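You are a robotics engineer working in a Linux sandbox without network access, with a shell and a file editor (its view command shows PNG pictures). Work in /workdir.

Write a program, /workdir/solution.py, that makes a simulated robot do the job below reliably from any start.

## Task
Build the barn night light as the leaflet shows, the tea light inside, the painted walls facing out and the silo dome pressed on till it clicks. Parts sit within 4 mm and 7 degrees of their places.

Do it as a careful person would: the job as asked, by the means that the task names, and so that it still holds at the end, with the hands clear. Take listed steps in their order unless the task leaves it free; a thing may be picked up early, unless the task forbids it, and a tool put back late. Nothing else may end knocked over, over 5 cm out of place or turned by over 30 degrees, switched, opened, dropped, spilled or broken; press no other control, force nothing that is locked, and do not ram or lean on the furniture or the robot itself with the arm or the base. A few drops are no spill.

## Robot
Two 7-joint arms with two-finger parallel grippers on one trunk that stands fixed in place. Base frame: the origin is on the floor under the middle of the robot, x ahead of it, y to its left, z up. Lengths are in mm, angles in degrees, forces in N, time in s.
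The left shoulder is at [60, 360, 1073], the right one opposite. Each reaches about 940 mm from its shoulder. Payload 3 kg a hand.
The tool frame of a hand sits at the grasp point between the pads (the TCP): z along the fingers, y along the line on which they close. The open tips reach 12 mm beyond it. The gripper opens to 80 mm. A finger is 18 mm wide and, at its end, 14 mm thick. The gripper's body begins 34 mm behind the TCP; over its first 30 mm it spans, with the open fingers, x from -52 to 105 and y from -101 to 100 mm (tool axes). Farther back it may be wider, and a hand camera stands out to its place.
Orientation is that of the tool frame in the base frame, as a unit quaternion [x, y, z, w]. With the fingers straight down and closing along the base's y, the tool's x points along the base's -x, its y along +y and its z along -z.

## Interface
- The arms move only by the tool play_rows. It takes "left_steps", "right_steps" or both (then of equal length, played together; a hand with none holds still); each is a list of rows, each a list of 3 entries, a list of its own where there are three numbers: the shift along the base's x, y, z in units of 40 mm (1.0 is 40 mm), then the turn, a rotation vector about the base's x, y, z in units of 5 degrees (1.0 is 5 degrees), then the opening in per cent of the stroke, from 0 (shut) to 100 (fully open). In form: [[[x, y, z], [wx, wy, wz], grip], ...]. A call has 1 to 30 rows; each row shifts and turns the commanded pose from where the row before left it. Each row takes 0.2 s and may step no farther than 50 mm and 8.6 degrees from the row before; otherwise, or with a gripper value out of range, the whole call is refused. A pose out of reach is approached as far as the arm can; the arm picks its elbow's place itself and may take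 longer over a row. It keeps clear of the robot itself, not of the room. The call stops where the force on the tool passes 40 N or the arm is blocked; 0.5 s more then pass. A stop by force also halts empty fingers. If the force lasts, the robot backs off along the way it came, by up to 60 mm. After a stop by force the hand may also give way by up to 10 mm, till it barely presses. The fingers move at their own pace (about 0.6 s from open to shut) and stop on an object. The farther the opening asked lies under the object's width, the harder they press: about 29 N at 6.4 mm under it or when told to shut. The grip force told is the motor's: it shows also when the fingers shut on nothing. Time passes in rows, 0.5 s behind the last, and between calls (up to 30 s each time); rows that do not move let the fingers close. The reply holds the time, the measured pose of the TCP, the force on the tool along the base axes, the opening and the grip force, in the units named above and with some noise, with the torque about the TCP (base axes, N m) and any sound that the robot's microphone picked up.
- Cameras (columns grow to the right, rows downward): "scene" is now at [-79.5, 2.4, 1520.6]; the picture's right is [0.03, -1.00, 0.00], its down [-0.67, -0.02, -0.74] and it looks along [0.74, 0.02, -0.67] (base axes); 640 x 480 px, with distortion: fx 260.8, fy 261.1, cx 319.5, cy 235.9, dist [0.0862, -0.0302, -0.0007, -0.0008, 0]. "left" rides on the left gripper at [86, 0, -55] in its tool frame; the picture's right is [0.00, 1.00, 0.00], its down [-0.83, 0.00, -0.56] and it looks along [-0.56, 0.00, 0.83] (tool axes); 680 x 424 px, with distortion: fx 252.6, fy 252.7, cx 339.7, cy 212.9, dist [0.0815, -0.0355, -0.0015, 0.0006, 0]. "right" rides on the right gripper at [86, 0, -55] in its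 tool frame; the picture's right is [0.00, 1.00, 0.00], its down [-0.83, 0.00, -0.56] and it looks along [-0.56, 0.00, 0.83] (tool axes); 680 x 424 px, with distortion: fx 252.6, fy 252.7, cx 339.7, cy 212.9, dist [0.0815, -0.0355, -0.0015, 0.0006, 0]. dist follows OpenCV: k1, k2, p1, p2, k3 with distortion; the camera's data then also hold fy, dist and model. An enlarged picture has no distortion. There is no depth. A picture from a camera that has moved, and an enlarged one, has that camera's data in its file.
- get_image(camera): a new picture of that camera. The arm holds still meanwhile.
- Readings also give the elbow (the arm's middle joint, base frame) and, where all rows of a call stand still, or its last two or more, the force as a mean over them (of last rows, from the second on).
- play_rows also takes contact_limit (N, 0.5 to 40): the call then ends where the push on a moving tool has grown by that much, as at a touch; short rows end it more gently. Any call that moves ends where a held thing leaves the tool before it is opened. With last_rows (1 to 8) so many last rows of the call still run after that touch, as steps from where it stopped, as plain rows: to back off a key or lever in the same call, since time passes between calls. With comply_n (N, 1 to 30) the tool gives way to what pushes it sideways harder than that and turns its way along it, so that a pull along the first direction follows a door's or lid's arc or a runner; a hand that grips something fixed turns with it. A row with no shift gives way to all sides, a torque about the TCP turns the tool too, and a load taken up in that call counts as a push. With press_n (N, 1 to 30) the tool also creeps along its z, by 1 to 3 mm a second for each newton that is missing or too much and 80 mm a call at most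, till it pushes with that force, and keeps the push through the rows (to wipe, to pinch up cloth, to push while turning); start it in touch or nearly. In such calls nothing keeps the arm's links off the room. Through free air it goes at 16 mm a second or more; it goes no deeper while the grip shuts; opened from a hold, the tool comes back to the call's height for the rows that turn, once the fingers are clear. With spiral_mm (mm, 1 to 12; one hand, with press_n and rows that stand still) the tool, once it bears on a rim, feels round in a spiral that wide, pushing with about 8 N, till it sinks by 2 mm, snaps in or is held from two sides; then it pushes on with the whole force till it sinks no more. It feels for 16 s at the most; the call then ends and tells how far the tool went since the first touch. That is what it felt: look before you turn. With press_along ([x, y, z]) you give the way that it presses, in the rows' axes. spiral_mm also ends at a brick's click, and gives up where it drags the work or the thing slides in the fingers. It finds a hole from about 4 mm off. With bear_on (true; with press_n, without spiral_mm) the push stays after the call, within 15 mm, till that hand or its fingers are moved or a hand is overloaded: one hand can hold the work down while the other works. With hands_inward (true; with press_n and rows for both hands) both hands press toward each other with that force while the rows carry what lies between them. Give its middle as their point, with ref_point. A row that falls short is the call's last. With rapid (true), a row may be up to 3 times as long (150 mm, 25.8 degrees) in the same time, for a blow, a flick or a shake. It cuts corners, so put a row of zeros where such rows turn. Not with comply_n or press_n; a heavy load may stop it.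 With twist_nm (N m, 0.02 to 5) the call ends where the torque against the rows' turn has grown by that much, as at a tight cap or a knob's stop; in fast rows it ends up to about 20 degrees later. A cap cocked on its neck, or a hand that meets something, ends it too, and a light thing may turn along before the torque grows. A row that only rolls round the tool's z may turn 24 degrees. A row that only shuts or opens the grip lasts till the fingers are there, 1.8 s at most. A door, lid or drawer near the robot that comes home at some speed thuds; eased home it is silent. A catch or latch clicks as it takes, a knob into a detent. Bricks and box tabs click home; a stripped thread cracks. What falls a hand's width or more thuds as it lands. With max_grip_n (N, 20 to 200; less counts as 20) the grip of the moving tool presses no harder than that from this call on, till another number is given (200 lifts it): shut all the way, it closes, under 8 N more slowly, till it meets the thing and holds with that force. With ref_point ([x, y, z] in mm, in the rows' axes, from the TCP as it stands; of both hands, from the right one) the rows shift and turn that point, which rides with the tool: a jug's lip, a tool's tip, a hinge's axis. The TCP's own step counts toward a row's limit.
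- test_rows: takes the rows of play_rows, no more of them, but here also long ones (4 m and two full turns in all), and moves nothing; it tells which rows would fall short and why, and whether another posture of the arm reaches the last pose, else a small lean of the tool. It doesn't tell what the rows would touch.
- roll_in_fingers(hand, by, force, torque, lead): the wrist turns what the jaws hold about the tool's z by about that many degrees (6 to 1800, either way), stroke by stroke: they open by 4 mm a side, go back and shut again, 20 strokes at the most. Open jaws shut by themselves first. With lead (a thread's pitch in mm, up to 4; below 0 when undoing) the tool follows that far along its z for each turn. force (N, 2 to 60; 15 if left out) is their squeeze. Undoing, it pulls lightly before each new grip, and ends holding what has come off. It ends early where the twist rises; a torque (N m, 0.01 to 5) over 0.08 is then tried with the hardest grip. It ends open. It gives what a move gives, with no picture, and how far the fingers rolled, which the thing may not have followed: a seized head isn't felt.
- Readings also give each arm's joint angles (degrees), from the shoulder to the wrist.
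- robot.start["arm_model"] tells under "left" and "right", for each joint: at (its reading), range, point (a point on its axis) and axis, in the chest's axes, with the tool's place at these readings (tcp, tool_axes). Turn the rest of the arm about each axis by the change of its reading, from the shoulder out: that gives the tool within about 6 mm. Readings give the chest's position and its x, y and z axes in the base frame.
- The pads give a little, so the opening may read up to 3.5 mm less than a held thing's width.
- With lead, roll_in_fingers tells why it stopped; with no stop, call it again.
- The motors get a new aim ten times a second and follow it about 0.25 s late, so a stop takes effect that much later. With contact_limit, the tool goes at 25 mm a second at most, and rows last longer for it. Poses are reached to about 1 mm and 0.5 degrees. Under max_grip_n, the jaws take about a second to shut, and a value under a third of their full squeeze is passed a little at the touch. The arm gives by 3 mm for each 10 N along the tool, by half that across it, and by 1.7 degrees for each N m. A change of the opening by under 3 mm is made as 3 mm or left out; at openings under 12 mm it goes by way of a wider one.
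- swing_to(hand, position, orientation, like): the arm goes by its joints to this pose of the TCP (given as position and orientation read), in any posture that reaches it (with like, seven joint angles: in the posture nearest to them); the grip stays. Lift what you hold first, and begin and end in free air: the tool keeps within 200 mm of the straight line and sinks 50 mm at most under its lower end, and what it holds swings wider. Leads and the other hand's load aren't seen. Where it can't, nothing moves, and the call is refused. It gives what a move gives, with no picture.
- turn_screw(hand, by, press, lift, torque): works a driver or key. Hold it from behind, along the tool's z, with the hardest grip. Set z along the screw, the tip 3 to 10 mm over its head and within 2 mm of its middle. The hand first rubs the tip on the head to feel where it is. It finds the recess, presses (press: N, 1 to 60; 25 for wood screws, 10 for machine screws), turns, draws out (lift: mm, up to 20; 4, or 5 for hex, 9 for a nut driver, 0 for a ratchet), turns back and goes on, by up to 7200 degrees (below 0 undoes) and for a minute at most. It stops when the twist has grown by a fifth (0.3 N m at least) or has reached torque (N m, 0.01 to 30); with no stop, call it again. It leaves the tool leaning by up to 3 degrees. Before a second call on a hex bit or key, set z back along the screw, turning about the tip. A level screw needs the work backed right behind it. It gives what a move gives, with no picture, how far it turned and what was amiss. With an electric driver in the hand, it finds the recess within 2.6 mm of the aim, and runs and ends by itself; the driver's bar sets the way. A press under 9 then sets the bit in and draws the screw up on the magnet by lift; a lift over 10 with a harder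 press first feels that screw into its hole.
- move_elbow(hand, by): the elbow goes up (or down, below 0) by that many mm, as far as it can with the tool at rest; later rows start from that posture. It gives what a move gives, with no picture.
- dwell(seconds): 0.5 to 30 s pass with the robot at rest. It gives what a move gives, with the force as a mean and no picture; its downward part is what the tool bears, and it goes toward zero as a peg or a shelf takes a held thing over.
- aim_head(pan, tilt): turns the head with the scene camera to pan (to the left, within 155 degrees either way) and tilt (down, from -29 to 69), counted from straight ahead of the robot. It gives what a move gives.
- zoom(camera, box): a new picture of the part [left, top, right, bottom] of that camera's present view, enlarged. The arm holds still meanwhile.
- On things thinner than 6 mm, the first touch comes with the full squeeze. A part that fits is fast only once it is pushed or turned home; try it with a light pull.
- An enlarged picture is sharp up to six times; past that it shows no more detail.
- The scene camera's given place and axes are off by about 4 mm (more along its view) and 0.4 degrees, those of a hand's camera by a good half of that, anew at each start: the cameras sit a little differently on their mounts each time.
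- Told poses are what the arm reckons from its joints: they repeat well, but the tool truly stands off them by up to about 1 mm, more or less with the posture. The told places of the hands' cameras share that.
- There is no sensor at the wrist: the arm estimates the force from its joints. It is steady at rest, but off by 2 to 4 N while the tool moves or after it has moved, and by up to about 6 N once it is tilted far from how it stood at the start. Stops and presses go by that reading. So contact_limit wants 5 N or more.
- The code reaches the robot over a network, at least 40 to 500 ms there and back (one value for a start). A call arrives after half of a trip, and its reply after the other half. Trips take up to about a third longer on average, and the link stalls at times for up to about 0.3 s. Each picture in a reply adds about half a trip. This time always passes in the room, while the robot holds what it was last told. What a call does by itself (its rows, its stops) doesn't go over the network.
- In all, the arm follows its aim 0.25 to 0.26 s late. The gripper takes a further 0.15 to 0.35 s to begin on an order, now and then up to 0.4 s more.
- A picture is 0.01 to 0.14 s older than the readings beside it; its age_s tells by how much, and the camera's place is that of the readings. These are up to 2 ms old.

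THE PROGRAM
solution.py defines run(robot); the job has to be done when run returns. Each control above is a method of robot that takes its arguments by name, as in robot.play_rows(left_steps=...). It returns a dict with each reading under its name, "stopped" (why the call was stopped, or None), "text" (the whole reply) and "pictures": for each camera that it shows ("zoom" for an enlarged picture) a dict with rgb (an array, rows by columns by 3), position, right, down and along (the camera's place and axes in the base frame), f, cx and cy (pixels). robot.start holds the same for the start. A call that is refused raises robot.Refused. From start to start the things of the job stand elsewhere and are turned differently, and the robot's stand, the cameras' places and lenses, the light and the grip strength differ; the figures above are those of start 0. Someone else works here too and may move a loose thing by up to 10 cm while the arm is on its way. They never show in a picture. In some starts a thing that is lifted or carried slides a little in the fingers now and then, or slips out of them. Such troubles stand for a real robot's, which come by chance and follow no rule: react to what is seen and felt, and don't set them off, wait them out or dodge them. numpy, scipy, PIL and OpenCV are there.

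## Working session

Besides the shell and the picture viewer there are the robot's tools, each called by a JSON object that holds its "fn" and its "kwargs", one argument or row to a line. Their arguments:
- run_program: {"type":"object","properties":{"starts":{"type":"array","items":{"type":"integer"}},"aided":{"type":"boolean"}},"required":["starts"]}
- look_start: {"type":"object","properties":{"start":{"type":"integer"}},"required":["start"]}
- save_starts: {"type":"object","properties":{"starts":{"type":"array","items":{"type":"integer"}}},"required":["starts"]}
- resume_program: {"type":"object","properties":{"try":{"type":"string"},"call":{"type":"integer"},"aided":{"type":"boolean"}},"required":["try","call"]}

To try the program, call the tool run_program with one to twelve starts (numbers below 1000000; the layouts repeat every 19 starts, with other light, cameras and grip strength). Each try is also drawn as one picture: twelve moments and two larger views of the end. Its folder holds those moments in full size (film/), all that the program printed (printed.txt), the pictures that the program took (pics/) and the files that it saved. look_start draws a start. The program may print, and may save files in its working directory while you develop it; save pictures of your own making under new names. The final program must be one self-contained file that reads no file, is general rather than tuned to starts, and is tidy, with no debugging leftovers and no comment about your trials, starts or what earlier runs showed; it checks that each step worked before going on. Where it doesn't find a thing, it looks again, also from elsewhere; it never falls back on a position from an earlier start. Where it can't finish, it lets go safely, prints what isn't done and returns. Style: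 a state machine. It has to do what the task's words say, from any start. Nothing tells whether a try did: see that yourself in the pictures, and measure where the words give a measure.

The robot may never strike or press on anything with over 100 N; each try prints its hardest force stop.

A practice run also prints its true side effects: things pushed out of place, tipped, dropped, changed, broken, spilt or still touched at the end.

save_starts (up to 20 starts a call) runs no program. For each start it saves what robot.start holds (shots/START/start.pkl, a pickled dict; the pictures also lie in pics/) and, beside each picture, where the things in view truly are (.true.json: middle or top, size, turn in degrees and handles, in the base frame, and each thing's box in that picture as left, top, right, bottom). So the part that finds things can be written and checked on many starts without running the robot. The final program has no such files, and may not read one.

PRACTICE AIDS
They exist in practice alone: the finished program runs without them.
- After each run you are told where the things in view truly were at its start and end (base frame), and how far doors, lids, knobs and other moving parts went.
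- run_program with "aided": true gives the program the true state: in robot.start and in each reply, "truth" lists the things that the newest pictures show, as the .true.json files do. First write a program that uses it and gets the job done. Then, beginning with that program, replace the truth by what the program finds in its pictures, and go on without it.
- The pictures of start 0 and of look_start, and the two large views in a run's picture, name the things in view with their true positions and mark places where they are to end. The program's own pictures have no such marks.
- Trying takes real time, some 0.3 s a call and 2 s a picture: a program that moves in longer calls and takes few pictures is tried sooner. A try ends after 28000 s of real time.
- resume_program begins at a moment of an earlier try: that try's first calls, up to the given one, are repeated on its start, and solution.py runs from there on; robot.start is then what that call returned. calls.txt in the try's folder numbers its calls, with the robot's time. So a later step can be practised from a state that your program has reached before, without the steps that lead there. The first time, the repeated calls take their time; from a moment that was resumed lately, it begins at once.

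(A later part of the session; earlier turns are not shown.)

```bash
cd /workdir && cat fake.py; cat lg.sh; cat rf.py; cat t11.py; cat ed.py; ls keep runs shots data; cat lay.py
```

```text
# kinematic stand-in: perfect perception, checks reach and clearance along all rows
import sys,pickle,time,glob
import vt
exec(compile(open('/workdir/final.py').read(),'final.py','exec'))
np.set_printoptions(suppress=True,precision=0,linewidth=200)
class V:
    def fit(s,*a,**k): return Match(1,100)
    def project(s,P): return P[...,:2]
    def shows(s,p): return np.ones(p.shape[:-1],bool)
    def likeness(s,c): return None
    def sample(s,i,p): return (abs(p[...,1])<650)*1.0
class R:
    class Refused(Exception): pass
    def __init__(s):
        s.start=pickle.load(open('shots/0/start.pkl','rb'));s.P={h:shift(*s.start[h+'_position'])@DOWN for h in('left','right')};s.o={'left':80,'right':80};s.t=0;s.n=0;s.bad={}
    def reply(s):
        r=dict(stopped=None,text='click');s.n+=1;s.t+=.8
        for h,P in s.P.items(): r.update({h+'_position':P[:3,3],h+'_orientation':Rotation.from_matrix(P[:3,:3]).as_quat(),h+'_opening':s.o[h],h+'_joint angles':[0]*7,h+'_wrist_force':[0,0,0]})
        return r
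    def swing_to(s,hand,position,**k): s.P[hand]=shift(*position)@DOWN;return s.reply()
    def play_rows(s,**k):
        h='left' if 'left_steps' in k else 'right';b=s.job.bench;arm=getattr(b,h)
        for d,w,g in k[h+'_steps']:
            assert norm(np.array(d))*40<=50 and norm(np.array(w))*5<=8.6 and 0<=g<=100
            P=turn(*np.array(w)*5)@s.P[h];P[:3,3]=s.P[h][:3,3]+np.array(d)*40;s.P[h]=P;s.t+=.2
            s.o[h]=g*.8 if g else max(s.job.plan.grasp.width,0)
            sp,be,ro=arm.posture(P);nm=s.job.step.part.name if s.job.step else ''
            if sp<2 or be<8 or abs(ro+45)>160: s.bad[nm,'lim']=np.array([sp,be,ro,*P[:3,3]])
            if norm(np.array(d))*40>7:
                for t in b.known():
                    if not t.rides_on(arm.palm) and gap(make_hand(P,0)[0],t)<1: s.bad[nm,'hit '+t.name]=P[:3,3]
        return s.reply()
def go(name,L,verbose=False):
    r=R();j=r.job=Job(r);b=j.bench;out=[]
    m=dict(board='board',rack='rack',roof='roof',red='red ring',w1='lower white ring',w2='upper white ring',dome='dome',cup='cupola',tea='tea light')
    T={t.name:t for t in b.things}
    for k,n in m.items(): T[n].local=L[k]
    def survey(*a): b.rest(*b.arms);b.front_edge=L['edge'];b.overview=V()
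    b.survey=survey;b.look=lambda *a,**k:V();b.calibrate=lambda a:None
    for st in('pick','drag'):
        def w(st=st,f=getattr(j,st)):
            if st=='drag': out.append(f'HAUL {j.haul.base.name} {j.haul.way[0]}>{j.haul.way[-1]}')
            elif j.step.base is None: out.append(f'aside {j.step.part.name} {j.arm.side[0]} {j.step.seat[:2,3]}')
            elif verbose: out.append(f'{j.step.part.name} {j.arm.side[0]} lean{norm(lean_of(j.plan.grasp.pose)):.0f} tw{twist_of(j.plan.grasp.pose):.0f} z{j.plan.grasp.pose[2,3]:.0f}')
            if len(out)>45: raise SystemError(out)
            return f()
        setattr(j,st,w)
    global print
    import builtins
    print=lambda *a:out.append(a[0]) if 'is on' not in a[0] else None
    t0=time.time();j.run();print=builtins.print
    print(name,'; '.join(out),r.bad,f'sim {r.t:.0f}s calls {r.n} cpu {time.time()-t0:.0f}',flush=True)
if __name__=='__main__':
    LS=pickle.load(open('data/layouts.pkl','rb'))
    ks=[int(a) for a in sys.argv[1:] if a!='v'] or sorted(LS)
    for k in ks: go(k,LS[k],'v' in sys.argv)
#!/bin/bash
# lg.sh RUNDIR from to  : compact log between call numbers
awk -v a=$2 -v b=$3 '{n=substr($1,2)+0; if(n>=a&&n<=b)print}' runs/$1/log.txt | sed -E 's/ q \[[^]]*\]//; s/play_ //; s/ +/ /g; s/\[ /[/g; s/the force on the tool changed by as much as was asked/TOUCH/' | grep -v " zoom " | cut -c1-${4:-200}
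# replay fits of a run:  python rf.py RUN fitno [fitno...]
import sys,pickle,glob,json
from dev import show
exec(compile(open('/workdir/final.py').read(),'final.py','exec'))
np.set_printoptions(suppress=True,precision=2,linewidth=200)
def rundir(n):
    n=str(n)
    return sorted(glob.glob('/workdir/keep/%03d_*'%int(n) if n.isdigit() else '/workdir/keep/%03d_start%s'%(int(n.split('_')[0]),n.split('_')[1])))[0]
def fits(n): return pickle.load(open(rundir(n)+'/fits.pkl','rb'))
def scene(n,rec):
    board,rack=Thing('board',BOARD),Thing('rack',RACK)
    things=[board,rack]+[s.part for s in leaflet(board,rack)]+make_hand(DOWN,0)+make_hand(DOWN,0)
    for t,(c,l) in zip(things,rec['state']): t.carrier=None if c is None else things[c];t.local=l
    zs=[int(l[1:].split()[0]) for l in open(rundir(n)+'/log.txt') if '] zoom ' in l]
    rgb=cv2.imread(sorted(glob.glob(rundir(n)+'/pics/*_zoom.png'),key=lambda f:int(f.split('/')[-1].split('_')[0]))[zs.index(rec['pic'])])[:,:,::-1]
    v=View(dict(rgb=rgb,f=rec['f'],cx=rec['c'][0],cy=rec['c'][1]),rec['camera'],things,740.,rec['colour'])
    return v,things[rec['thing']]
def draw(v,things,s=2,crop=None):
    im=cv2.resize(v.rgb.astype(np.uint8),None,fx=s,fy=s,interpolation=cv2.INTER_CUBIC)
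    P,n,st=v.edges(things)
    if len(P):
        o=v.offsets(P,n,st,1.0);px=v.project(P);tol=np.maximum(.5*v.focal/norm(P-v.eye),.9)
        for q,d,t in zip(px,o,tol):
            cv2.circle(im,tuple(np.round(((q+.5)*s-.5)*16).astype(int)),18,(0,255,0) if abs(d)<t else (255,255,0) if np.isfinite(d) else (255,0,255),-1,cv2.LINE_AA,4)
        if crop:
            a=np.maximum((px.min(0)-crop)*s,0).astype(int);b=((px.max(0)+crop)*s).astype(int);im=im[a[1]:b[1],a[0]:b[0]]
    return im
def refit(n,k,F=None):
    rec=(F or fits(n))[k];v,t=scene(n,rec);b=t.pose;fr=b if rec['about'] is None else rec['about']
    m=v.fit(t,rec['spread'],rec['reach'],rec['about'])
    print(k,t.name,'%.2f/%d'%(m.share,m.count),six_of(inv(fr)@t.pose@inv(b)@fr))
    return v,t
def fitsize(im,w=680,h=424):
    s=min(w/im.shape[1],h/im.shape[0]);im=cv2.resize(im,None,fx=s,fy=s,interpolation=cv2.INTER_AREA);o=np.zeros((h,w,3),np.uint8);o[:im.shape[0],:im.shape[1]]=im[:h,:w];return o
if __name__=='__main__':
    ims=[];crop=None if 'full' in sys.argv else 40
    for k in sys.argv[2:]:
        if k.lstrip('-').isdigit():
            v,t=refit(sys.argv[1],int(k));ims.append(fitsize(draw(v,[x for x in v.things if x.known and x.rides_on(t)],2,crop)))
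    show(ims,2)
from rf import *
def dshare(v,t):
    P,N,S=v.edges([t]);o=v.offsets(P,N,S,1.0);ok=abs(o)<np.maximum(.5*v.focal/norm(P-v.eye),.9)
    return np.linalg.eigvals(np.linalg.solve(N.T@N,N[ok].T@N[ok])).real.min()
ims=[]
for n,k in(('18_10',128),('18_10',130),('18_7',106),('15_19',85),('15_19',87),('15_19',105),('15_19',112),('15_19',114)):
    r=fits(n)[k];v,t=scene(n,r);P=t.pose;out=[]
    for d in range(-3,22,3):
        t.pose=raised(P,-d);m=v.fit(t,(.5,.3,1.5,.1,.4,.1),3,r['about']);out.append('%.1f:%.2f/%.2f'%(P[2,3]-t.pose[2,3],m.share,dshare(v,t)))
    print(n,k,t.name,*out)
    t.pose=raised(P,-11.4*(n=='18_10'));ims.append(fitsize(draw(v,[t],3,25),170,600))
show(ims,8)
def sub(f,a,b,n=1):
    f='/workdir/'+(f if '.' in f else {'1':'src/1_kit.py','2':'src/2_vision.py','3':'src/3_arm.py','4':'src/4_bench.py','5':'src/5_job.py'}[f])
    s=open(f).read();assert s.count(a)==n,(s.count(a),a);open(f,'w').write(s.replace(a,b))
data:
cal0.npy
d19.pkl
d20.pkl
d23.pkl
d29.pkl
lay.pkl
layouts.pkl
meas.pkl
w0.pkl

keep:
015_start19
015_start4
017_start10
017_start19
017_start4
017_start7
018_start10
018_start11
018_start19
018_start2
018_start3
018_start6
018_start7
018_start9

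runs:
002_start0
004_start0
005_start0
006_start0
007_start0
008_start0
009_start4
009_start5
010_start5
011_start8
012_start4
012_start8
013_start19
013_start20
013_start23
013_start29
014_start19
015_start19
015_start4
016_start19
017_start10
017_start19
017_start4
017_start7
018_start10
018_start11
018_start19
018_start2
018_start3
018_start6
018_start7
018_start9

shots:
0
1
10
11
12
13
14
15
16
17
18
2
3
4
5
6
7
8
9
from dev import *
L=[]
for i in range(19):
    p=pickle.load(open(f'shots/{i}/start.pkl','rb'))['pictures']['scene']
    ys=np.arange(-400,400,20.);xs=np.arange(400,700,2.)
    P=np.stack(np.broadcast_arrays(xs[:,None],ys[None,:],740.),-1)-p['position']
    z=P@p['along'];a=P@p['right']/z;b=P@p['down']/z;r=a*a+b*b;k=1+p['dist'][0]*r+p['dist'][1]*r*r
    im=cv2.remap(p['rgb'],(p['cx']+p['f']*a*k).astype('f'),(p['cy']+p['fy']*b*k).astype('f'),cv2.INTER_CUBIC).astype(float)
    bl=im[...,2]-im[...,0];e=xs[(bl>0.7*np.percentile(bl,85)).argmax(0)]
    ok=np.ones(len(e),bool)
    for _ in range(4): c=np.polyfit(ys[ok],e[ok],1);ok=abs(np.polyval(c,ys)-e)<max(4,np.percentile(abs(np.polyval(c,ys)-e),70))
    T={}
    for cc in ['scene','left','right']:
        for t in json.load(open(f'shots/{i}/pics/000_{cc}.true.json'))['things']: T.setdefault(t['name'],t)
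    B=T['barn base board'];H=T['heart finial'];a=np.radians(H['yaw']+90)
    L.append(dict(edge=c,board=np.r_[B['centre'][:2],B['yaw']+90],rack=np.r_[np.array(H['centre'][:2])+102*np.array([np.cos(a),np.sin(a)]),H['yaw']+90]))
pickle.dump(L,open('data/lay.pkl','wb'))
def pt(B,u,v):
    a=np.radians(B[...,2]);return np.stack([B[...,0]+v*np.cos(a)+u*np.sin(a),B[...,1]+v*np.sin(a)-u*np.cos(a)],-1)
def sd(B,P,w,h):
    a=np.radians(B[...,2]);d=P-B[...,:2];v=d[...,0]*np.cos(a)+d[...,1]*np.sin(a);u=d[...,0]*np.sin(a)-d[...,1]*np.cos(a)
    return np.maximum(abs(u)-w,abs(v)-h)
G=np.stack(np.meshgrid(np.arange(560,760,4.),np.arange(-150,220,4.),np.arange(-70,20,2.)),-1).reshape(-1,3)
S=np.array([60,360]);SR=np.array([60,-360])
for i,l in enumerate(L):
  s=f"{i} edge {l['edge'][1]:.0f} {np.degrees(l['edge'][0]):.0f} B {l['board']} K {l['rack'].round()}"
  for sh in (0,35):
    K=l['rack']+[0,sh,0]
    reach=np.max([np.linalg.norm(pt(G,*q)-S,axis=-1) for q in [(145,58),(172,-14),(-35,66),(-150,58)]],0)
    gap=np.min([sd(K,pt(G,160*a,88*b),125,130) for a in(-1,1) for b in(-1,1)]+[sd(G,pt(K,125*a,130*b),160,88) for a in(-1,1) for b in(-1,1)],0)
    ins=np.min([(lambda q:q[:,0]-np.polyval(l['edge'],q[:,1]))(pt(G,160*a,-88)) for a in(-1,1)],0)
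    sc=np.where((reach<785)&(gap>12),ins,-1e3);j=sc.argmax()
    s+=f" | {G[j]} in {ins[j]:.0f}"
  print(s)
```

View /workdir/start0/pics/000_scene.png

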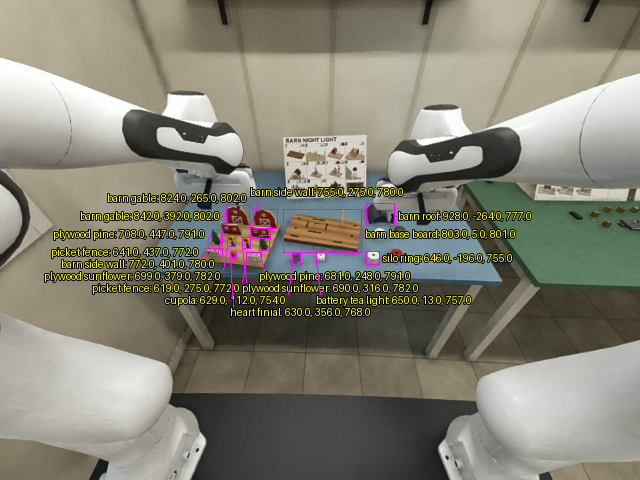

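```bash
cd /workdir && ls runs/018_start19 runs/018_start19/film | head -50; ./lg.sh 018_start19 0 95 170
```

```text
runs/018_start19:
calls.txt
film
film.png
fits.pkl
log.txt
pics
printed.txt
solution.py

runs/018_start19/film:
00_0s.png
01_48s.png
02_94s.png
03_139s.png
04_202s.png
05_286s.png
06_355s.png
07_502s.png
08_693s.png
09_855s.png
10_999s.png
11_1110s.png
[0 0] == survey 
[1 3] swing l 0 -> [430.9, 519.1, 1050.0] F [2.9, -0.4, 1.8] o 80.0 
[2 5] swing r 0 -> [430.1, -520.5, 1050.4] F [-0.3, -0.8, 0.1] o 80.0 
[3 6] aim_h r 0 -> [430.1, -520.5, 1050.5] F [-0.1, -0.4, 0.1] o 80.0 
[4 6] fit#0 board 0.98/770 [-7.7 -9.6 0. 0. 0. 1.31] @ [803.31 -0.47 762. ] -100.7 true-err [0.31 -5.47 -0. ] 0.3 tilt 0
[4 6] fit#1 board 0.98/770 [-3.95 1.21 0. 0. 0. -4.69] @ [803.31 -0.47 762. ] -100.7 true-err [0.31 -5.47 0. ] 0.3 tilt 0
[4 6] fit#2 board 0.98/770 [-5.09 3.25 0. 0. 0. 7.31] @ [803.3 -0.47 762. ] -100.7 true-err [0.3 -5.47 0. ] 0.3 tilt 0
[4 6] fit#3 board 0.98/770 [-0.03 7.83 0. 0. 0. -10.69] @ [803.3 -0.47 762. ] -100.7 true-err [0.3 -5.47 -0. ] 0.3 tilt 0
[4 6] fit#4 board 0.98/770 [-4.93 6.29 0. 0. 0. 13.31] @ [803.3 -0.47 762. ] -100.7 true-err [0.3 -5.47 0. ] 0.3 tilt 0
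[4 6] fit#5 board 0.45/716 [-8.88 8.77 0. 0. 0. 16.76] @ [801.57 0.82 762. ] -103.2 true-err [-1.43 -4.18 0. ] -2.2 tilt 0
[4 6] fit#6 rack 0.90/563 [4.5 -12.32 0. 0. 0. -1.97] @ [730.42 337.37 758. ] -98.0 
[4 6] fit#7 rack 0.90/563 [1.85 -7.11 0. 0. 0. -7.97] @ [730.42 337.36 758. ] -98.0 
[4 6] fit#8 rack 0.90/563 [1.42 -7.04 0. 0. 0. 4.03] @ [730.42 337.36 758. ] -98.0 
[4 6] fit#9 rack 0.90/563 [-0.84 -1.96 0. 0. 0. 10.03] @ [730.41 337.36 758. ] -98.0 
[4 6] fit#10 rack 0.90/563 [0.35 -1.58 0. 0. 0. -13.97] @ [730.41 337.36 758. ] -98.0 
[4 6] fit#11 rack 0.11/592 [9.97 -8.29 0. 0. 0. 3.48] @ [714.92 326.99 758. ] -110.5 
[4 6] fit#12 roof 0.84/474 [-0.05 -4.54 0. 0. 0. 2.77] @ [926.98 -269.58 740. ] -87.2 true-err [-1.02 -5.58 0. ] -0.2 tilt 0
[4 6] fit#13 roof 0.84/474 [0.28 -1.08 0. 0. 0. -7.23] @ [926.96 -269.58 740. ] -87.2 true-err [-1.04 -5.58 -0. ] -0.2 tilt 0
[4 6] fit#14 roof 0.84/474 [2.69 -0.48 0. 0. 0. 12.76] @ [926.96 -269.58 740. ] -87.2 true-err [-1.04 -5.58 0. ] -0.2 tilt 0
[4 6] fit#15 roof 0.22/465 [-2.96 2. 0. 0. 0. 0.11] @ [930.5 -248.62 740. ] -119.9 
[4 6] fit#16 roof 0.84/474 [-4.21 3.94 0. 0. 0. -17.23] @ [926.95 -269.58 740. ] -87.2 true-err [-1.05 -5.58 0. ] -0.2 tilt 0
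[4 6] fit#17 roof 0.23/485 [0.98 4.87 0. 0. 0. 7.88] @ [933.69 -248.22 740. ] -122.1 
[4 6] fit#18 dome 1.00/90 [1.67 -4.92 0. 0. 0. 0. ] @ [818.26 -342.75 740. ] -90.0 
[4 6] fit#19 dome 0.38/84 [2.9 -5.09 0. 0. 0. 0. ] @ [635.58 110.91 740. ] -90.0 
[4 6] fit#20 dome 0.25/68 [-2.2 8.1 0. 0. 0. 0. ] @ [536.1 530.2 740. ] -90.0 
[4 6] fit#21 dome 0.27/84 [6.16 -9.02 0. 0. 0. 0. ] @ [514.57 418.08 740. ] -90.0 
[4 6] fit#22 dome 0.44/34 [18.13 1.98 0. 0. 0. 0. ] @ [905.5 -236.9 740. ] -90.0 
[4 6] fit#23 dome 0.11/84 [-4.47 -8.1 0. 0. 0. 0. ] @ [504.74 -164.11 740. ] -90.0 
[4 6] fit#24 cupola 0.89/180 [0.59 0.87 0. 0. 0. 5.22] @ [629.63 106.74 740. ] -84.8 true-err [0.63 -5.26 0.01] 0.2 tilt 0
[4 6] fit#25 cupola 0.89/180 [0.93 0.46 0. 0. 0. -24.6 ] @ [629.63 106.75 740. ] -84.6 true-err [0.63 -5.25 0.01] 0.4 tilt 0
[4 6] fit#26 cupola 0.89/180 [1.48 -0.91 0. 0. 0. 35.01] @ [629.64 106.73 740. ] -85.0 true-err [0.64 -5.27 0.01] 0.0 tilt 0
[4 6] fit#27 cupola 0.17/122 [3.71 10.23 0. 0. 0. -27.19] @ [532.41 528.9 740. ] -87.2 
[4 6] fit#28 cupola 0.12/122 [-5.51 2.87 0. 0. 0. -16.79] @ [526.87 531.99 740. ] -136.8 
[4 6] fit#29 cupola 0.15/123 [-0.03 -1.38 0. 0. 0. -2.35] @ [512.39 515.31 740. ] -92.3 
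[4 6] fit#30 lower white ring 1.00/142 [0.74 -0.22 0. 0. 0. 0. ] @ [646.29 -201.17 740. ] -90.0 true-err [0.29 -5.17 0.01] -5.0 tilt 0
[4 6] fit#31 lower white ring 0.99/149 [-0.7 -0.22 0. 0. 0. 0. ] @ [786.73 -248.29 740. ] -90.0 
[4 6] fit#32 lower white ring 1.00/142 [-0.19 -0.34 0. 0. 0. 0. ] @ [646.29 -201.17 740. ] -90.0 true-err [0.29 -5.17 0.01] -5.0 tilt 0
[4 6] fit#33 lower white ring 0.99/149 [-0.61 -1.74 0. 0. 0. 0. ] @ [786.73 -248.29 740. ] -90.0 
[4 6] fit#34 lower white ring 0.28/148 [0.81 -11.38 0. 0. 0. 0. ] @ [635.76 12.71 740. ] -90.0 
[4 6] fit#35 lower white ring 0.18/112 [-1.08 0.25 0. 0. 0. 0. ] @ [930.56 712.52 740. ] -90.0 
[4 6] fit#36 red ring 0.82/148 [0.31 -1.87 0. 0. 0. 0. ] @ [659.98 -294.79 740. ] -90.0 
[4 6] fit#37 red ring 0.82/148 [0.91 -1.91 0. 0. 0. 0. ] @ [659.97 -294.79 740. ] -90.0 
[4 6] fit#38 red ring 0.00/0 [8.78 -7.26 0. 0. 0. 0. ] @ [903.09 301.89 740. ] -90.0 
[4 6] fit#39 red ring 0.00/0 [9.32 -7.87 0. 0. 0. 0. ] @ [903.14 301.94 740. ] -90.0 
[4 6] fit#40 red ring 0.00/0 [8.74 -7.51 0. 0. 0. 0. ] @ [922.72 439.44 740. ] -90.0 
[4 6] fit#41 red ring 0.00/0 [9.32 -7.98 0. 0. 0. 0. ] @ [922.75 439.48 740. ] -90.0 
[4 6] fit#42 upper white ring 0.99/149 [-0.7 -0.22 0. 0. 0. 0. ] @ [786.73 -248.29 740. ] -90.0 
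[4 6] fit#43 upper white ring 0.99/149 [-0.61 -1.74 0. 0. 0. 0. ] @ [786.73 -248.29 740. ] -90.0 
[4 6] fit#44 upper white ring 0.28/148 [0.81 -11.38 0. 0. 0. 0. ] @ [635.76 12.71 740. ] -90.0 
[4 6] fit#45 upper white ring 0.18/112 [-1.08 0.25 0. 0. 0. 0. ] @ [930.56 712.52 740. ] -90.0 
[4 6] fit#46 upper white ring 0.20/111 [-2.86 5.47 0. 0. 0. 0. ] @ [928.78 712.36 740. ] -90.0 
[4 6] fit#47 upper white ring 0.18/112 [-2.41 1.96 0. 0. 0. 0. ] @ [930.37 712.48 740. ] -90.0 
[4 6] fit#48 tea light 0.98/130 [0.22 -1.92 0. 0. 0. 0. ] @ [651.21 8.15 740. ] -90.0 true-err [1.21 -4.85 0.5 ] 2.0 tilt 0
[4 6] fit#49 tea light 0.00/10 [8.74 -4.18 0. 0. 0. 0. ] @ [674.13 458.75 740. ] -90.0 
[4 6] fit#50 tea light 0.50/46 [8.73 1.7 0. 0. 0. 0. ] @ [1053.85 -681.15 740. ] -90.0 
[4 6] fit#51 tea light 0.18/83 [-1.92 9.04 0. 0. 0. 0. ] @ [906.86 709.65 740. ] -90.0 
[4 6] fit#52 tea light 0.17/84 [-2.62 6.36 0. 0. 0. 0. ] @ [906.83 709.73 740. ] -90.0 
[4 6] fit#53 tea light 0.14/84 [-0.32 -8.56 0. 0. 0. 0. ] @ [943.73 -93.36 740. ] -90.0 
[4 6] cpu 4.1
[4 6] == calibrate 
[5 17] l 21 [336.7 -447.6 -108. ] -> [767.0, 72.3, 942.1] F [-0.1, -0.2, 2.0] o 80.0 
[6 17] fit#54 board 0.94/571 [-5.49 -1.73 3.21 -0.14 -0. 0.25] @ [802.63 5.25 765.21] -100.4 true-err [-0.28 0.23 3.21] 0.6 tilt 0
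[7 21] l 12 [-51.7 20.8 3.3] -> [715.3, 93.1, 945.4] F [1.1, -0.9, 2.0] o 80.0 
[8 21] fit#55 board 0.95/639 [0.25 -0.33 -0.11 0.15 0.05 0.01] @ [802.26 5.07 765.1 ] -100.4 true-err [-0.75 0.03 3.1 ] 0.6 tilt 0
[9 24] l 12 [-3.8 -8.1 -0.2] -> [711.1, 85.4, 944.7] F [1.9, 1.1, 1.1] o 80.0 
[10 24] fit#56 board 0.98/651 [0.38 0.63 -0.28 -0.05 -0.05 -0.03] @ [802.82 4.58 764.82] -100.4 true-err [-0.16 -0.43 2.82] 0.6 tilt 0
[11 28] l 12 [42.4 -24.3 -0.2] -> [753.7, 60.7, 944.9] F [3.0, -1.3, 0.9] o 80.0 
[12 28] fit#57 board 0.96/608 [0.37 0.23 0.08 -0. 0.1 0.01] @ [802.98 4.17 764.9 ] -100.4 true-err [-0.01 -0.9 2.9 ] 0.6 tilt 0
[13 34] l 21 [-323.9 459.5 105.1] -> [429.7, 520.7, 1049.8] F [0.4, -2.1, 1.7] o 80.0 
[14 35] swing l 0 -> [429.8, 520.3, 1049.8] F [0.9, -1.8, 3.6] o 80.0 
[15 41] r 22 [328.9 467.4 -108.3] -> [759.0, -52.8, 941.2] F [-0.1, -1.1, 0.5] o 80.0 
[16 41] fit#58 board 0.97/588 [-2.04 -0.11 -2.39 -0.09 0.15 -0.12] @ [803.09 6.8 759.71] -100.6 true-err [0.13 1.69 -2.29] 0.4 tilt 0
[17 44] r 12 [-50.8 -15.5 -2.3] -> [707.7, -68.7, 939.3] F [2.5, 1.4, -0.7] o 80.0 
[18 44] fit#59 board 0.89/602 [2.01 2.03 -0.49 0.23 -0.02 0.08] @ [804.71 4.44 759.22] -100.6 true-err [1.6 -0.63 -2.78] 0.4 tilt 0
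[19 48] r 12 [-7.4 3.9 -0.5] -> [700.3, -64.3, 939.0] F [0.9, 0.3, 0.2] o 80.0 
[20 48] fit#60 board 0.98/638 [2.69 -0.74 0.09 -0.1 -0.25 0.01] @ [803.49 1.93 759.3 ] -100.6 true-err [0.48 -2.98 -2.7 ] 0.4 tilt 0
[21 52] r 12 [44.2 25.2 0.4] -> [744.4, -38.6, 938.9] F [-0.4, 0.6, 0.3] o 80.0 
[22 52] fit#61 board 0.98/691 [0.81 -2.39 -0.35 -0.1 -0.21 -0.03] @ [800.99 1.58 758.95] -100.6 true-err [-1.92 -3.21 -3.05] 0.4 tilt 0
[22 52] fit#62 board 0.99/750 [4.28 3.66 -0.93 0. 0. -0.17] @ [804.48 -0.53 760.97] -100.7 true-err [1.48 -5.53 -1.03] 0.3 tilt 0
[23 58] r 22 [-314.7 -480.9 110.7] -> [429.7, -520.2, 1049.8] F [0.1, -0.2, -1.4] o 80.0 
[24 60] swing r 0 -> [429.8, -520.2, 1049.8] F [-0.3, 1.1, 1.2] o 80.0 
[25 61] aim_h r 0 -> [429.8, -520.2, 1050.0] F [-0.3, 1.2, 1.2] o 80.0 
[26 61] fit#63 board 0.98/770 [-0.12 -0.01 0. 0. 0. 0. ] @ [801.54 4.34 762. ] -100.5 true-err [-1.46 -0.66 0. ] 0.5 tilt 0
[26 61] fit#64 rack 0.90/563 [-2.83 5.03 0. 0. 0. 0.16] @ [727.59 342.4 758. ] -97.8 
[26 61] fit#65 roof 0.84/474 [-0.61 4.91 0. 0. 0. 0.15] @ [926.35 -264.67 740. ] -87.1 true-err [-1.65 -0.67 0. ] -0.1 tilt 0
[26 61] fit#66 dome 1.00/90 [-0.7 4.47 0. 0. 0. 0. ] @ [817.56 -338.27 740. ] -90.0 
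[26 61] fit#67 cupola 0.89/180 [-2.19 4.49 0. 0. 0. 0.47] @ [627.44 111.24 740. ] -84.3 true-err [-1.56 -0.76 0.01] 0.7 tilt 0
[26 61] fit#68 lower white ring 1.00/142 [-1.28 4.13 0. 0. 0. 0. ] @ [645.01 -197.03 740. ] -90.0 true-err [-0.99 -1.03 0.01] -5.0 tilt 0
[26 61] fit#69 red ring 0.82/148 [-1.06 4.09 0. 0. 0. 0. ] @ [658.92 -290.71 740. ] -90.0 
[26 61] fit#70 upper white ring 0.99/149 [-1.06 4.46 0. 0. 0. 0. ] @ [785.66 -243.83 740. ] -90.0 
[26 61] fit#71 tea light 0.98/130 [-1.93 4.44 0. 0. 0. 0. ] @ [649.28 12.59 740. ] -90.0 true-err [-0.72 -0.41 0.5 ] 2.0 tilt 0
[26 61] == choose 
[26 61] == pick tea light
[26 61] plan left [-1.2 0. 19.29 0. -20. 0. ] 23 5
[27 68] l 21 [219.7 -506.5 -149.6] -> [649.7, 13.3, 900.7] F [1.4, -1.5, 0.8] o 48.0 
[28 70] l 7 [0. 0.1 -81.1] -> [649.9, 13.8, 819.1] F [-0.3, -1.3, 0.8] o 48.0 
[29 70] fit#72 tea light 0.91/139 [1.61 -0.57 0. 0. 0. -0. ] @ [650.89 12.02 740. ] -105.0 true-err [0.89 -0.98 0.5 ] -13.0 tilt 0
[30 73] l 6 [1.5 -0.6 -25.2] -> [651.1, 13.2, 793.8] F [1.2, -1.2, 1.3] o 48.0 
[31 76] l 13 [0. 0. -30.7] 9.0 -> [651.5, 12.9, 763.3] F [1.0, -2.0, 2.1] o 48.0 
[32 78] l 4 [-0.1 0.1 -4. ] 9.0 -> [651.4, 13.0, 759.2] F [0.9, -1.9, 0.3] o 48.0 
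[33 80] l 2 [0 0 0] -> [651.5, 12.9, 759.3] F [0.9, -1.9, 0.3] o 34.2 
[34 82] l 6 [0.2 -0.2 14. ] -> [651.1, 13.0, 773.4] F [1.0, -2.0, 0.5] o 34.2 
[34 82] == carry tea light
[35 84] l 8 [-0.3 0.1 133.1] -> [650.8, 13.2, 906.3] F [1.8, -2.4, 0.2] o 34.2 
[36 88] l 15 [177.6 22.2 0. ] -> [828.6, 35.2, 906.5] F [0.3, -2.8, 2.1] o 34.2 
[37 91] l 8 [0. 0. -97.1] -> [828.7, 35.3, 809.3] F [-0.6, -1.7, 0.9] o 34.2 
[37 91] == insert tea light
[38 91] fit#73 board 0.94/721 [1.13 0.35 -0.1 0. 0. -0.1 ] @ [802.67 4.69 761.9 ] -100.6 true-err [-0.33 -0.31 -0.1 ] 0.4 tilt 0
[38 91] fit#74 tea light 0.55/126 [0.09 0.2 0.01 -0.03 -0.05 0.01] @ [829.68 35.07 789.97] -25.8 true-err [0.65 -0.89 -0.53] -12.8 tilt 0
[39 94] l 10 [1.1 0.1 -23.1] 9.0 -> [829.6, 35.2, 786.2] F [0.0, -1.0, 2.5] o 34.2 
[40 94] fit#75 board 0.95/554 [-0.02 -0.05 -0.05 0. 0. 0.01] @ [802.65 4.64 761.95] -100.6 true-err [-0.35 -0.36 -0.05] 0.4 tilt 0
[40 94] fit#76 tea light 0.75/129 [0.21 0. -0.11 0. -0.15 -0. ] @ [830.62 35.09 767.09] -25.8 true-err [0.55 -0.86 -0.41] -12.8 tilt 0
[41 100] l 19 [0.2 -0.1 -9.4] 9.0 -> [829.8, 35.4, 777.1] F [1.0, -2.1, 1.5] o 34.2 
[41 100] == release tea light
[42 101] l 2 [0 0 0] -> [829.9, 35.4, 777.2] F [0.8, -1.2, 0.4] o 46.1 
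[43 104] l 9 [0. 0.2 60.3] -> [829.6, 35.6, 837.0] F [0.6, -0.7, 0.7] o 46.1 
[43 104] == check tea light
[44 106] l 5 [-0.2 0.2 63.3] -> [829.9, 35.8, 900.8] F [1.5, -1.6, -1.4] o 46.1 
[45 108] l 6 [-56.7 27.9 6.4] -> [772.4, 64.2, 907.5] F [2.0, -3.4, 1.2] o 46.1 
[46 108] fit#77 board 0.91/558 [0.28 0.05 0.14 0. 0. 0.07] @ [802.93 4.69 762.14] -100.5 true-err [-0.07 -0.31 0.14] 0.5 tilt 0
[46 108] fit#78 tea light 0.98/107 [-0.13 0.09 -1.68 -0.92 0.16 -0. ] @ [831.06 35.2 757.46] -100.5 true-err [0.33 -0.9 -0.04] -87.5 tilt 0
[46 108] PRINT The tea light is on.
[46 108] == choose tea light
[46 108] == drag front gable
[46 108] haul rack [727.59 342.4 -97.81] [719.59 366.4 -97.81]
[47 113] l 20 [-75.6 315.2 -7.9] -> [698.2, 379.2, 899.1] F [1.6, -1.5, 1.3] o 20.2 
[48 115] l 5 [-0.2 0. -35.6] -> [697.6, 379.0, 863.4] F [2.2, -2.2, 2.8] o 20.2 
[49 115] fit#79 rack 0.80/594 [1.77 -0.25 -0.05 0. 0. -0.01] @ [729.36 342.14 757.95] -97.8 
[50 118] l 6 [1.7 -0.3 -29.1] -> [699.0, 378.5, 834.5] F [1.2, -0.9, 2.0] o 20.2 
[51 120] l 11 [0. 0. -27.1] 9.0 -> [699.4, 378.6, 807.0] F [0.9, -0.6, 1.3] o 20.2 
[52 122] l 4 [-0.1 0. -3.9] 9.0 -> [699.5, 378.6, 803.4] F [0.1, -1.8, 0.7] o 20.2 
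[53 124] l 2 [0 0 0] -> [699.5, 378.5, 803.5] F [0.5, -0.9, 1.1] o 8.0 
[54 127] l 10 [-9.5 24.1 0. ] -> [689.3, 402.4, 804.1] F [1.9, -2.1, 0.6] o 8.0 
[55 128] l 2 [0 0 0] -> [689.3, 402.2, 803.1] F [1.1, -1.0, 0.0] o 17.9 
[56 131] l 8 [-0.2 -0.3 59.6] -> [688.9, 402.2, 862.9] F [1.0, -0.5, 0.8] o 17.9 
[57 131] fit#80 rack 0.80/580 [-0.37 -3.16 -0.12 0. 0. -1.39] @ [719.22 363.23 757.88] -99.2 
[57 131] == choose front gable
[57 131] == drag front gable
[57 131] haul board [802.93 4.69 -100.52] [787.89 25.57 -103.94]
[58 134] l 4 [-0.2 0.3 30. ] -> [689.1, 402.6, 892.7] F [2.4, -1.5, -0.8] o 17.9 
[59 135] odd {'left hand out of reach, approached as far as the arm can': 'row 1'}
[59 135] move_ l 0 -> [689.0, 403.2, 892.7] F [3.0, -2.3, 2.9] o 17.9 left hand out of reach, approached as far as the arm can: row 1
[60 139] l 15 [-259. 117.3 157.1] -> [429.9, 520.4, 1050.3] F [1.6, -0.6, 2.1] o 17.9 
[61 141] swing l 0 -> [430.1, 520.6, 1049.8] F [1.4, -0.6, 0.7] o 17.9 
[62 146] r 22 [389.4 442. -146.4] -> [819.2, -77.7, 903.1] F [0.8, -1.2, 1.3] o 21.8 
[63 146] fit#81 board 0.97/588 [-1.86 -0.08 -0.51 0. 0. 0.05] @ [801.07 4.61 761.49] -100.5 true-err [-1.93 -0.39 -0.51] 0.5 tilt 0
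[64 148] r 5 [-1.8 -0.2 -22.9] -> [817.4, -77.8, 880.5] F [0.0, -0.4, -1.1] o 21.8 
[65 152] r 14 [0. -0.1 -33.6] 9.0 -> [817.9, -77.8, 847.3] F [1.0, -1.1, -0.3] o 21.8 
[66 154] r 4 [-0.1 -0.1 -4.1] 9.0 -> [817.1, -78.5, 843.2] F [0.1, 1.2, -0.1] o 21.8 
[67 155] r 2 [0 0 0] -> [817.1, -78.6, 843.2] F [0.1, 0.5, 0.0] o 9.9 
[68 158] r 11 [-18.4 19.9 0.2] -> [798.0, -57.8, 842.5] F [-3.6, -0.6, -0.1] o 9.9 
[69 160] r 2 [0 0 0] -> [799.1, -58.3, 843.5] F [-0.4, 0.0, -1.5] o 19.8 
[70 163] r 9 [0.3 0. 60.4] -> [799.5, -58.3, 903.3] F [-0.4, -0.7, -0.5] o 19.8 
[71 163] fit#82 board 0.91/597 [-0.81 0.42 -0.07 0. 0. 1.57] @ [787.07 25.99 761.93] -102.4 true-err [-0.93 -0.01 -0.07] -0.4 tilt 0
[71 163] == choose front gable
[71 163] == pick front gable
[71 163] plan left [-0. 0. 83.5 0. -0. 0. ] 0 0
[72 169] r 23 [-369.2 -461.7 146.6] -> [430.3, -520.5, 1050.1] F [-0.5, -0.3, -0.1] o 19.8 
[73 170] swing r 0 -> [430.4, -520.8, 1050.0] F [-0.6, 0.0, 0.0] o 19.8 
[74 174] l 18 [383.1 -237. -148.6] -> [813.1, 283.1, 901.6] F [1.2, -1.2, 0.6] o 21.1 
[75 174] fit#83 rack 0.59/353 [-0.06 0.26 0.05 0. 0. 0.28] @ [719.16 363.49 758.05] -98.9 
[76 177] l 6 [0.4 0.7 -26.4] -> [813.1, 283.4, 874.6] F [0.3, -0.2, 1.3] o 21.1 
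[77 180] l 12 [0.1 0.1 -29.4] 9.0 -> [813.8, 284.0, 845.8] F [1.3, -1.0, 2.3] o 21.1 
[78 182] l 4 [0. 0. -4.1] 9.0 -> [814.0, 284.0, 841.2] F [2.0, -1.0, 1.5] o 21.1 
[79 183] l 2 [0 0 0] -> [814.0, 284.0, 841.3] F [1.7, -1.2, 1.8] o 8.0 
[80 186] l 6 [0.3 0.1 13.9] -> [814.2, 284.0, 855.5] F [2.3, -0.1, 0.6] o 8.0 
[80 186] == carry front gable
[81 188] l 7 [0.2 0. 123.8] -> [814.0, 283.6, 979.8] F [0.8, -0.8, -1.0] o 8.0 
[82 191] l 10 [-41.1 -218.8 -0.1] -> [773.5, 65.0, 979.3] F [-0.6, -0.1, 1.3] o 8.0 
[83 193] l 8 [-0.1 0.1 -97. ] -> [773.1, 65.2, 882.6] F [2.0, -0.9, 1.4] o 8.0 
[83 193] == insert front gable
[84 193] fit#84 board 0.89/491 [1.43 0.12 0.15 0. 0. -0.06] @ [788.5 26.11 762.15] -102.4 true-err [0.5 0.11 0.15] -0.4 tilt 0
[84 193] fit#85 front gable 0.69/331 [-0.4 0.31 -0.09 -0.07 -0.31 0.19] @ [772.94 63.91 799.3 ] -102.4 true-err [0.01 -0.74 0.8 ] -0.4 tilt 0
[85 196] l 10 [1.3 0.6 -23. ] 9.0 -> [774.3, 65.7, 858.9] F [1.9, -0.3, 1.1] o 8.0 
[86 196] fit#86 board 0.90/446 [0.28 -0.13 0.08 0. 0. 0.01] @ [788.78 25.97 762.08] -102.4 true-err [0.78 -0.03 0.08] -0.4 tilt 0
[86 196] fit#87 front gable 0.55/331 [-0.08 -0.1 0.2 0.02 0.06 0.08] @ [774.17 65.03 775.6 ] -102.4 true-err [0.29 -1.05 0.1 ] -0.4 tilt 1
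[87 202] l 22 [0.4 -0.1 -15.3] 9.0 -> [775.0, 65.5, 845.3] F [0.4, -0.2, 4.9] o 8.0 
[87 202] == release front gable
[88 204] l 2 [0 0 0] -> [774.9, 65.4, 843.2] F [1.2, -0.7, 1.9] o 17.9 
[89 206] l 8 [0.1 -0.1 59.2] -> [774.9, 65.7, 903.1] F [0.8, 1.2, -0.8] o 17.9 
[89 206] == check front gable
[90 210] l 10 [-10.5 15.5 3.9] -> [764.4, 81.4, 906.9] F [2.2, -0.2, 1.7] o 17.9 
[91 210] fit#88 board 0.88/594 [0.04 0.01 -0.11 0. 0. -0. ] @ [788.82 25.98 761.89] -102.4 true-err [0.82 -0.02 -0.11] -0.4 tilt 0
[91 210] fit#89 front gable 0.81/738 [0.1 0.06 -0.12 -0.04 0.04 0.04] @ [774.91 64.79 761.77] -102.4 true-err [0.88 -0.23 0.27] -0.4 tilt 0
[91 210] PRINT The front gable is on.
[91 210] == choose front gable
[91 210] == clear_way back gable
[91 210] == pick cupola
[91 210] plan right [-0. -0. 25. 0. -0. 90.] 0 0
[92 216] l 21 [-334.4 438.9 143. ] -> [430.0, 520.6, 1050.0] F [1.8, -0.9, -0.1] o 17.9 
[93 217] swing l 0 -> [430.2, 520.1, 1049.9] F [2.1, 0.7, 0.7] o 17.9 
[94 223] r 25 [197.2 631.5 -151. ] -> [627.0, 111.6, 899.1] F [-0.8, -0.9, -0.8] o 45.8 
[95 225] r 7 [0.1 -0.1 -74. ] -> [627.4, 111.4, 825.0] F [-0.5, -0.7, 2.4] o 45.8 
```

View /workdir/runs/018_start19/film.png

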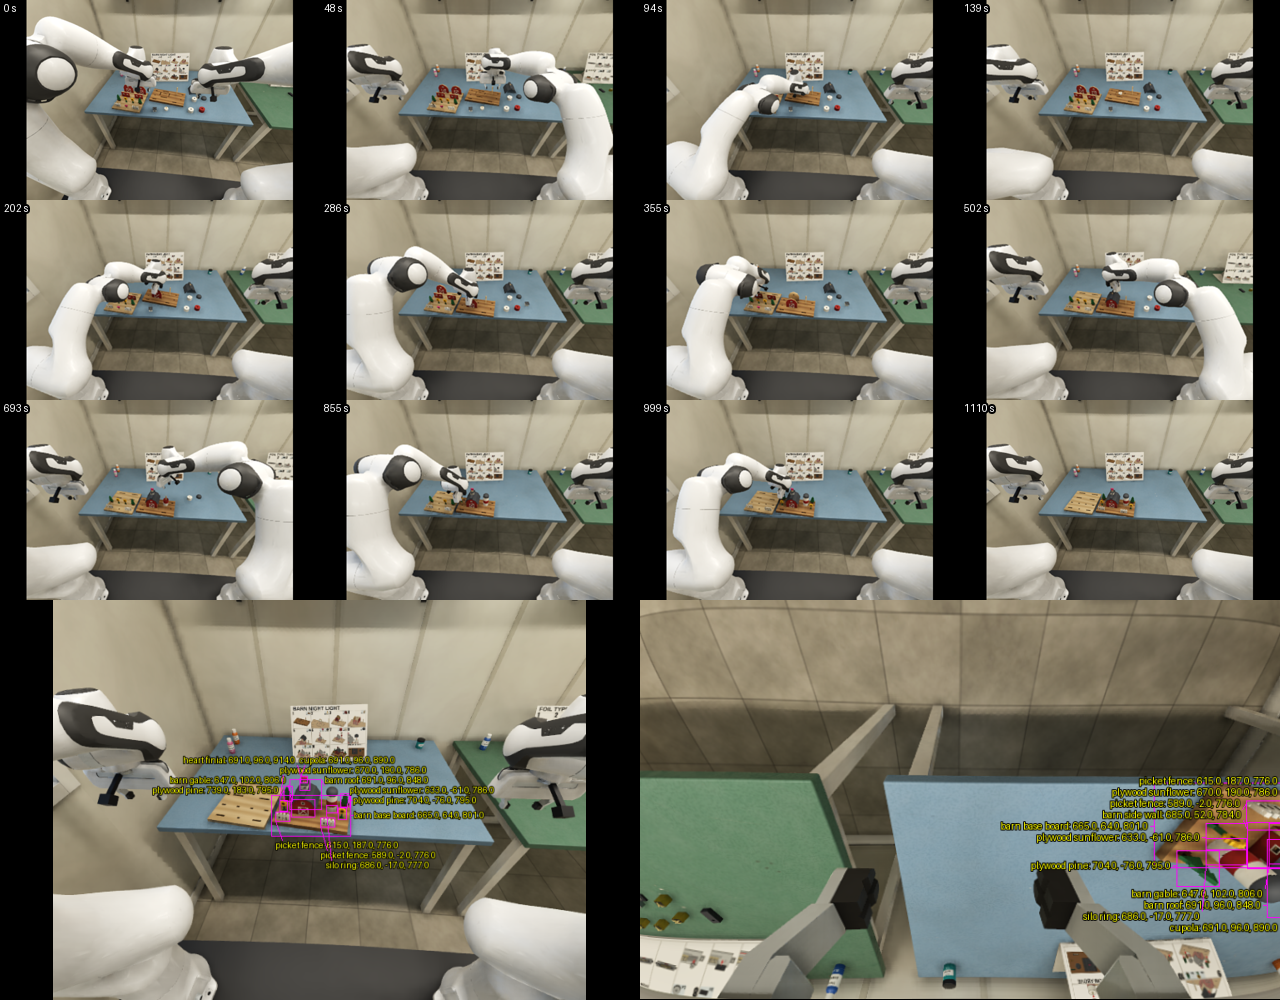

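```bash
cd /workdir && grep -h -B3 -A3 "SLIP\|left the tool" runs/018_start2/log.txt runs/018_start10/log.txt | sed -E 's/ q \[[^]]*\]//; s/ +/ /g' | cut -c1-220 | head -50; grep -c SLIP runs/01[78]*/log.txt; grep -h "PRINT Trouble" runs/01[78]*/log.txt
```

```text
[31 67] play_ l 13 [ -0.1 0. -30.5] 9.0 -> [607.1, -43.8, 764.0] F [0.8, 1.1, 0.9] o 48.1 
[32 68] play_ l 4 [ 0. -0.1 -4.1] 9.0 -> [607.4, -44.0, 760.1] F [0.2, -0.2, -1.0] o 48.1 
[33 70] play_ l 2 [0 0 0] -> [607.5, -44.5, 760.0] F [-0.1, 0.0, 0.8] o 33.8 
[34 72] play_ l 6 [ 0. -0.3 14.3] -> [607.1, -44.2, 774.0] F [-0.7, -1.1, -0.4] o 23.9 stopped in row 6 (left hand): the held thing left the tool; the commanded pose is now the measured one
[34 72] SLIP tea light tool-frame [ 1.83 0.17 14.39] at [607.0, -44.0, 757.0] tilt 0 yaw -65.0
[34 72] PRINT Trouble: stopped in row 6 (left hand): the held thing left the tool; the commanded pose is now the measured one
[34 72] == recover tea light
[34 72] == finish tea light
[35 73] play_ l 2 [0 0 0] -> [607.1, -44.2, 773.9] F [-0.7, -1.1, -0.5] o 34.1 
[36 74] play_ r 2 [0 0 0] -> [429.8, -520.0, 1050.6] F [0.6, 2.3, 0.1] o 80.1 
[37 76] play_ l 8 [ 0. 0. 134.8] -> [606.9, -43.8, 909.1] F [0.8, 0.1, 0.0] o 34.1 
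[37 76] SLIP tea light tool-frame [ 13.97 0.09 134.38] at [607.0, -44.0, 757.0] tilt 0 yaw -65.0
[38 81] play_ l 22 [-177.1 564.1 141.1] -> [429.8, 519.7, 1050.1] F [-0.5, -0.2, -0.9] o 34.1 
[39 82] swing l 0 -> [429.8, 520.0, 1050.2] F [-0.2, 0.2, 0.0] o 34.1 
[39 82] PRINT Not done: tea light, front gable, back gable, left wall, right wall, roof, cupola, heart, lower white ring, red ring, upper white ring, dome, left sunflower, right sunflower, right pine, left pine, right fe
--
[156 334] play_ l 4 [-0.1 0. -3.8] 9.0 -> [837.7, 339.1, 842.3] F [-1.9, 0.9, 0.2] o 21.0 
[157 336] play_ l 2 [0 0 0] -> [837.7, 339.1, 842.4] F [-2.1, 0.9, 0.5] o 8.0 
[158 338] play_ l 6 [ 0. 0.2 14.2] -> [837.5, 339.0, 855.8] F [-0.6, 2.0, -2.0] o 7.3 
[158 338] SLIP back gable tool-frame [-0.31 -0.69 11.43] at [838.0, 339.0, 805.0] tilt 0 yaw -98.0
[158 338] == carry back gable
[159 340] play_ l 7 [ -0.1 -0.1 123.6] -> [837.5, 338.5, 979.7] F [-1.0, 1.4, -0.1] o 7.3 
[160 347] play_ l 30 [ -94.4 -343.8 0. ] -> [742.8, -5.5, 980.0] F [-1.7, 0.6, -0.3] o 7.3 
--
[196 400] == recover back gable
[196 400] == finish back gable
[197 402] play_ l 2 [0 0 0] -> [735.4, -26.9, 865.8] F [-2.5, 2.2, -2.8] o 17.4 
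[197 402] SLIP back gable tool-frame [ 1.37 3.06 -0.01] at [738.0, -27.0, 815.0] tilt 3 yaw 59.0
[198 403] play_ r 2 [0 0 0] -> [429.8, -519.7, 1049.7] F [-0.5, 0.8, -0.9] o 28.1 
[199 405] play_ l 7 [ -0.8 -0.4 116.2] -> [735.1, -26.7, 981.7] F [-0.7, 1.2, -2.4] o 17.4 
[199 405] SLIP back gable tool-frame [ 0.33 -88.14 125.14] at [662.0, 19.0, 806.0] tilt 0 yaw -121.0
[200 406] odd {'left hand out of reach, approached as far as the arm can': 'row 1'}
[200 406] move_ l 0 -> [735.0, -26.8, 981.8] F [-2.2, 1.1, -2.3] o 17.4 left hand out of reach, approached as far as the arm can: row 1
[201 412] play_ l 23 [-305.2 546.8 68.1] -> [429.6, 520.8, 1050.2] F [-1.1, 3.4, -2.3] o 17.4 
runs/017_start10/log.txt:0
runs/017_start19/log.txt:0
runs/017_start4/log.txt:0
runs/017_start7/log.txt:0
runs/018_start10/log.txt:3
runs/018_start11/log.txt:0
runs/018_start19/log.txt:0
runs/018_start2/log.txt:2
runs/018_start3/log.txt:0
runs/018_start6/log.txt:0
runs/018_start7/log.txt:2
runs/018_start9/log.txt:0
[4 5] PRINT Trouble: cannot find the tea light
[6 10] PRINT Trouble: cannot find the tea light
[74 150] PRINT Trouble: the cupola is not where it was
[82 166] PRINT Trouble: the cupola is not where it was
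[90 183] PRINT Trouble: the cupola is not where it was
[98 199] PRINT Trouble: the cupola is not where it was
[56 130] PRINT Trouble: the tea light does not go in
[260 566] PRINT Trouble: the lower white ring is not where it was
[29 69] PRINT Trouble: the tea light is not where it was
[64 148] PRINT Trouble: the tea light does not go in
[29 64] PRINT Trouble: the tea light is not where it was
[73 157] PRINT Trouble: the cupola is turned
[196 400] PRINT Trouble: the back gable does not go in
[12 24] PRINT Trouble: the left camera does not find the board
[24 47] PRINT Trouble: the left camera does not find the board
[36 70] PRINT Trouble: the left camera does not find the board
[48 92] PRINT Trouble: the left camera does not find the board
[317 753] PRINT Trouble: the dome is not where it was
[34 72] PRINT Trouble: stopped in row 6 (left hand): the held thing left the tool; the commanded pose is now the measured one
[83 170] PRINT Trouble: the cupola is turned
[412 864] PRINT Trouble: no grasp suits the right fence
[416 870] PRINT Trouble: no grasp suits the right fence
[418 871] PRINT Trouble: no grasp suits the right fence
[420 873] PRINT Trouble: no grasp suits the right fence
[139 330] PRINT Trouble: the board is not where it was
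```

```bash
cd /workdir && for s in 19 3 9 6; do grep -h -B2 -A9 "odd {'heard" runs/018_start$s/log.txt | grep -v zoom | sed -E 's/ q \[[^]]*\]//; s/ +/ /g' | cut -c1-190 | grep -v "fit.*board\|==" ; echo; done; grep -h -B2 -A1 SLIP runs/018_start7/log.txt | sed -E 's/ q \[[^]]*\]//; s/ +/ /g' | cut -c1-190; tail -qn1 runs/018_start{19,3,9}/log.txt
```

```text
[139 330] == finish back gable
[140 333] play_ l 2 [0 0 0] -> [701.3, 40.6, 859.0] F [-0.1, 1.4, 0.6] o 17.9 
[140 333] SLIP back gable tool-frame [ 0.57 0.44 13.14] at [702.0, 41.0, 807.0] tilt 0 yaw 81.0
[141 334] play_ r 2 [0 0 0] -> [430.3, -520.1, 1050.2] F [0.9, -0.1, 0.2] o 28.1 
[142 336] play_ l 7 [ -0.4 0.1 120.3] -> [700.9, 40.5, 979.8] F [-0.2, 0.5, -0.8] o 17.9 
[142 336] SLIP back gable tool-frame [ -0.21 0.06 121.8 ] at [702.0, 41.0, 806.0] tilt 0 yaw 81.0
[143 338] odd {'left hand out of reach, approached as far as the arm can': 'row 1'}
[470 1110] real 1180.1808609962463 cpu 26.443350708
[479 1020] real 1103.474606513977 cpu 25.781147864
[462 1070] real 1164.1610884666443 cpu 24.441594152
```

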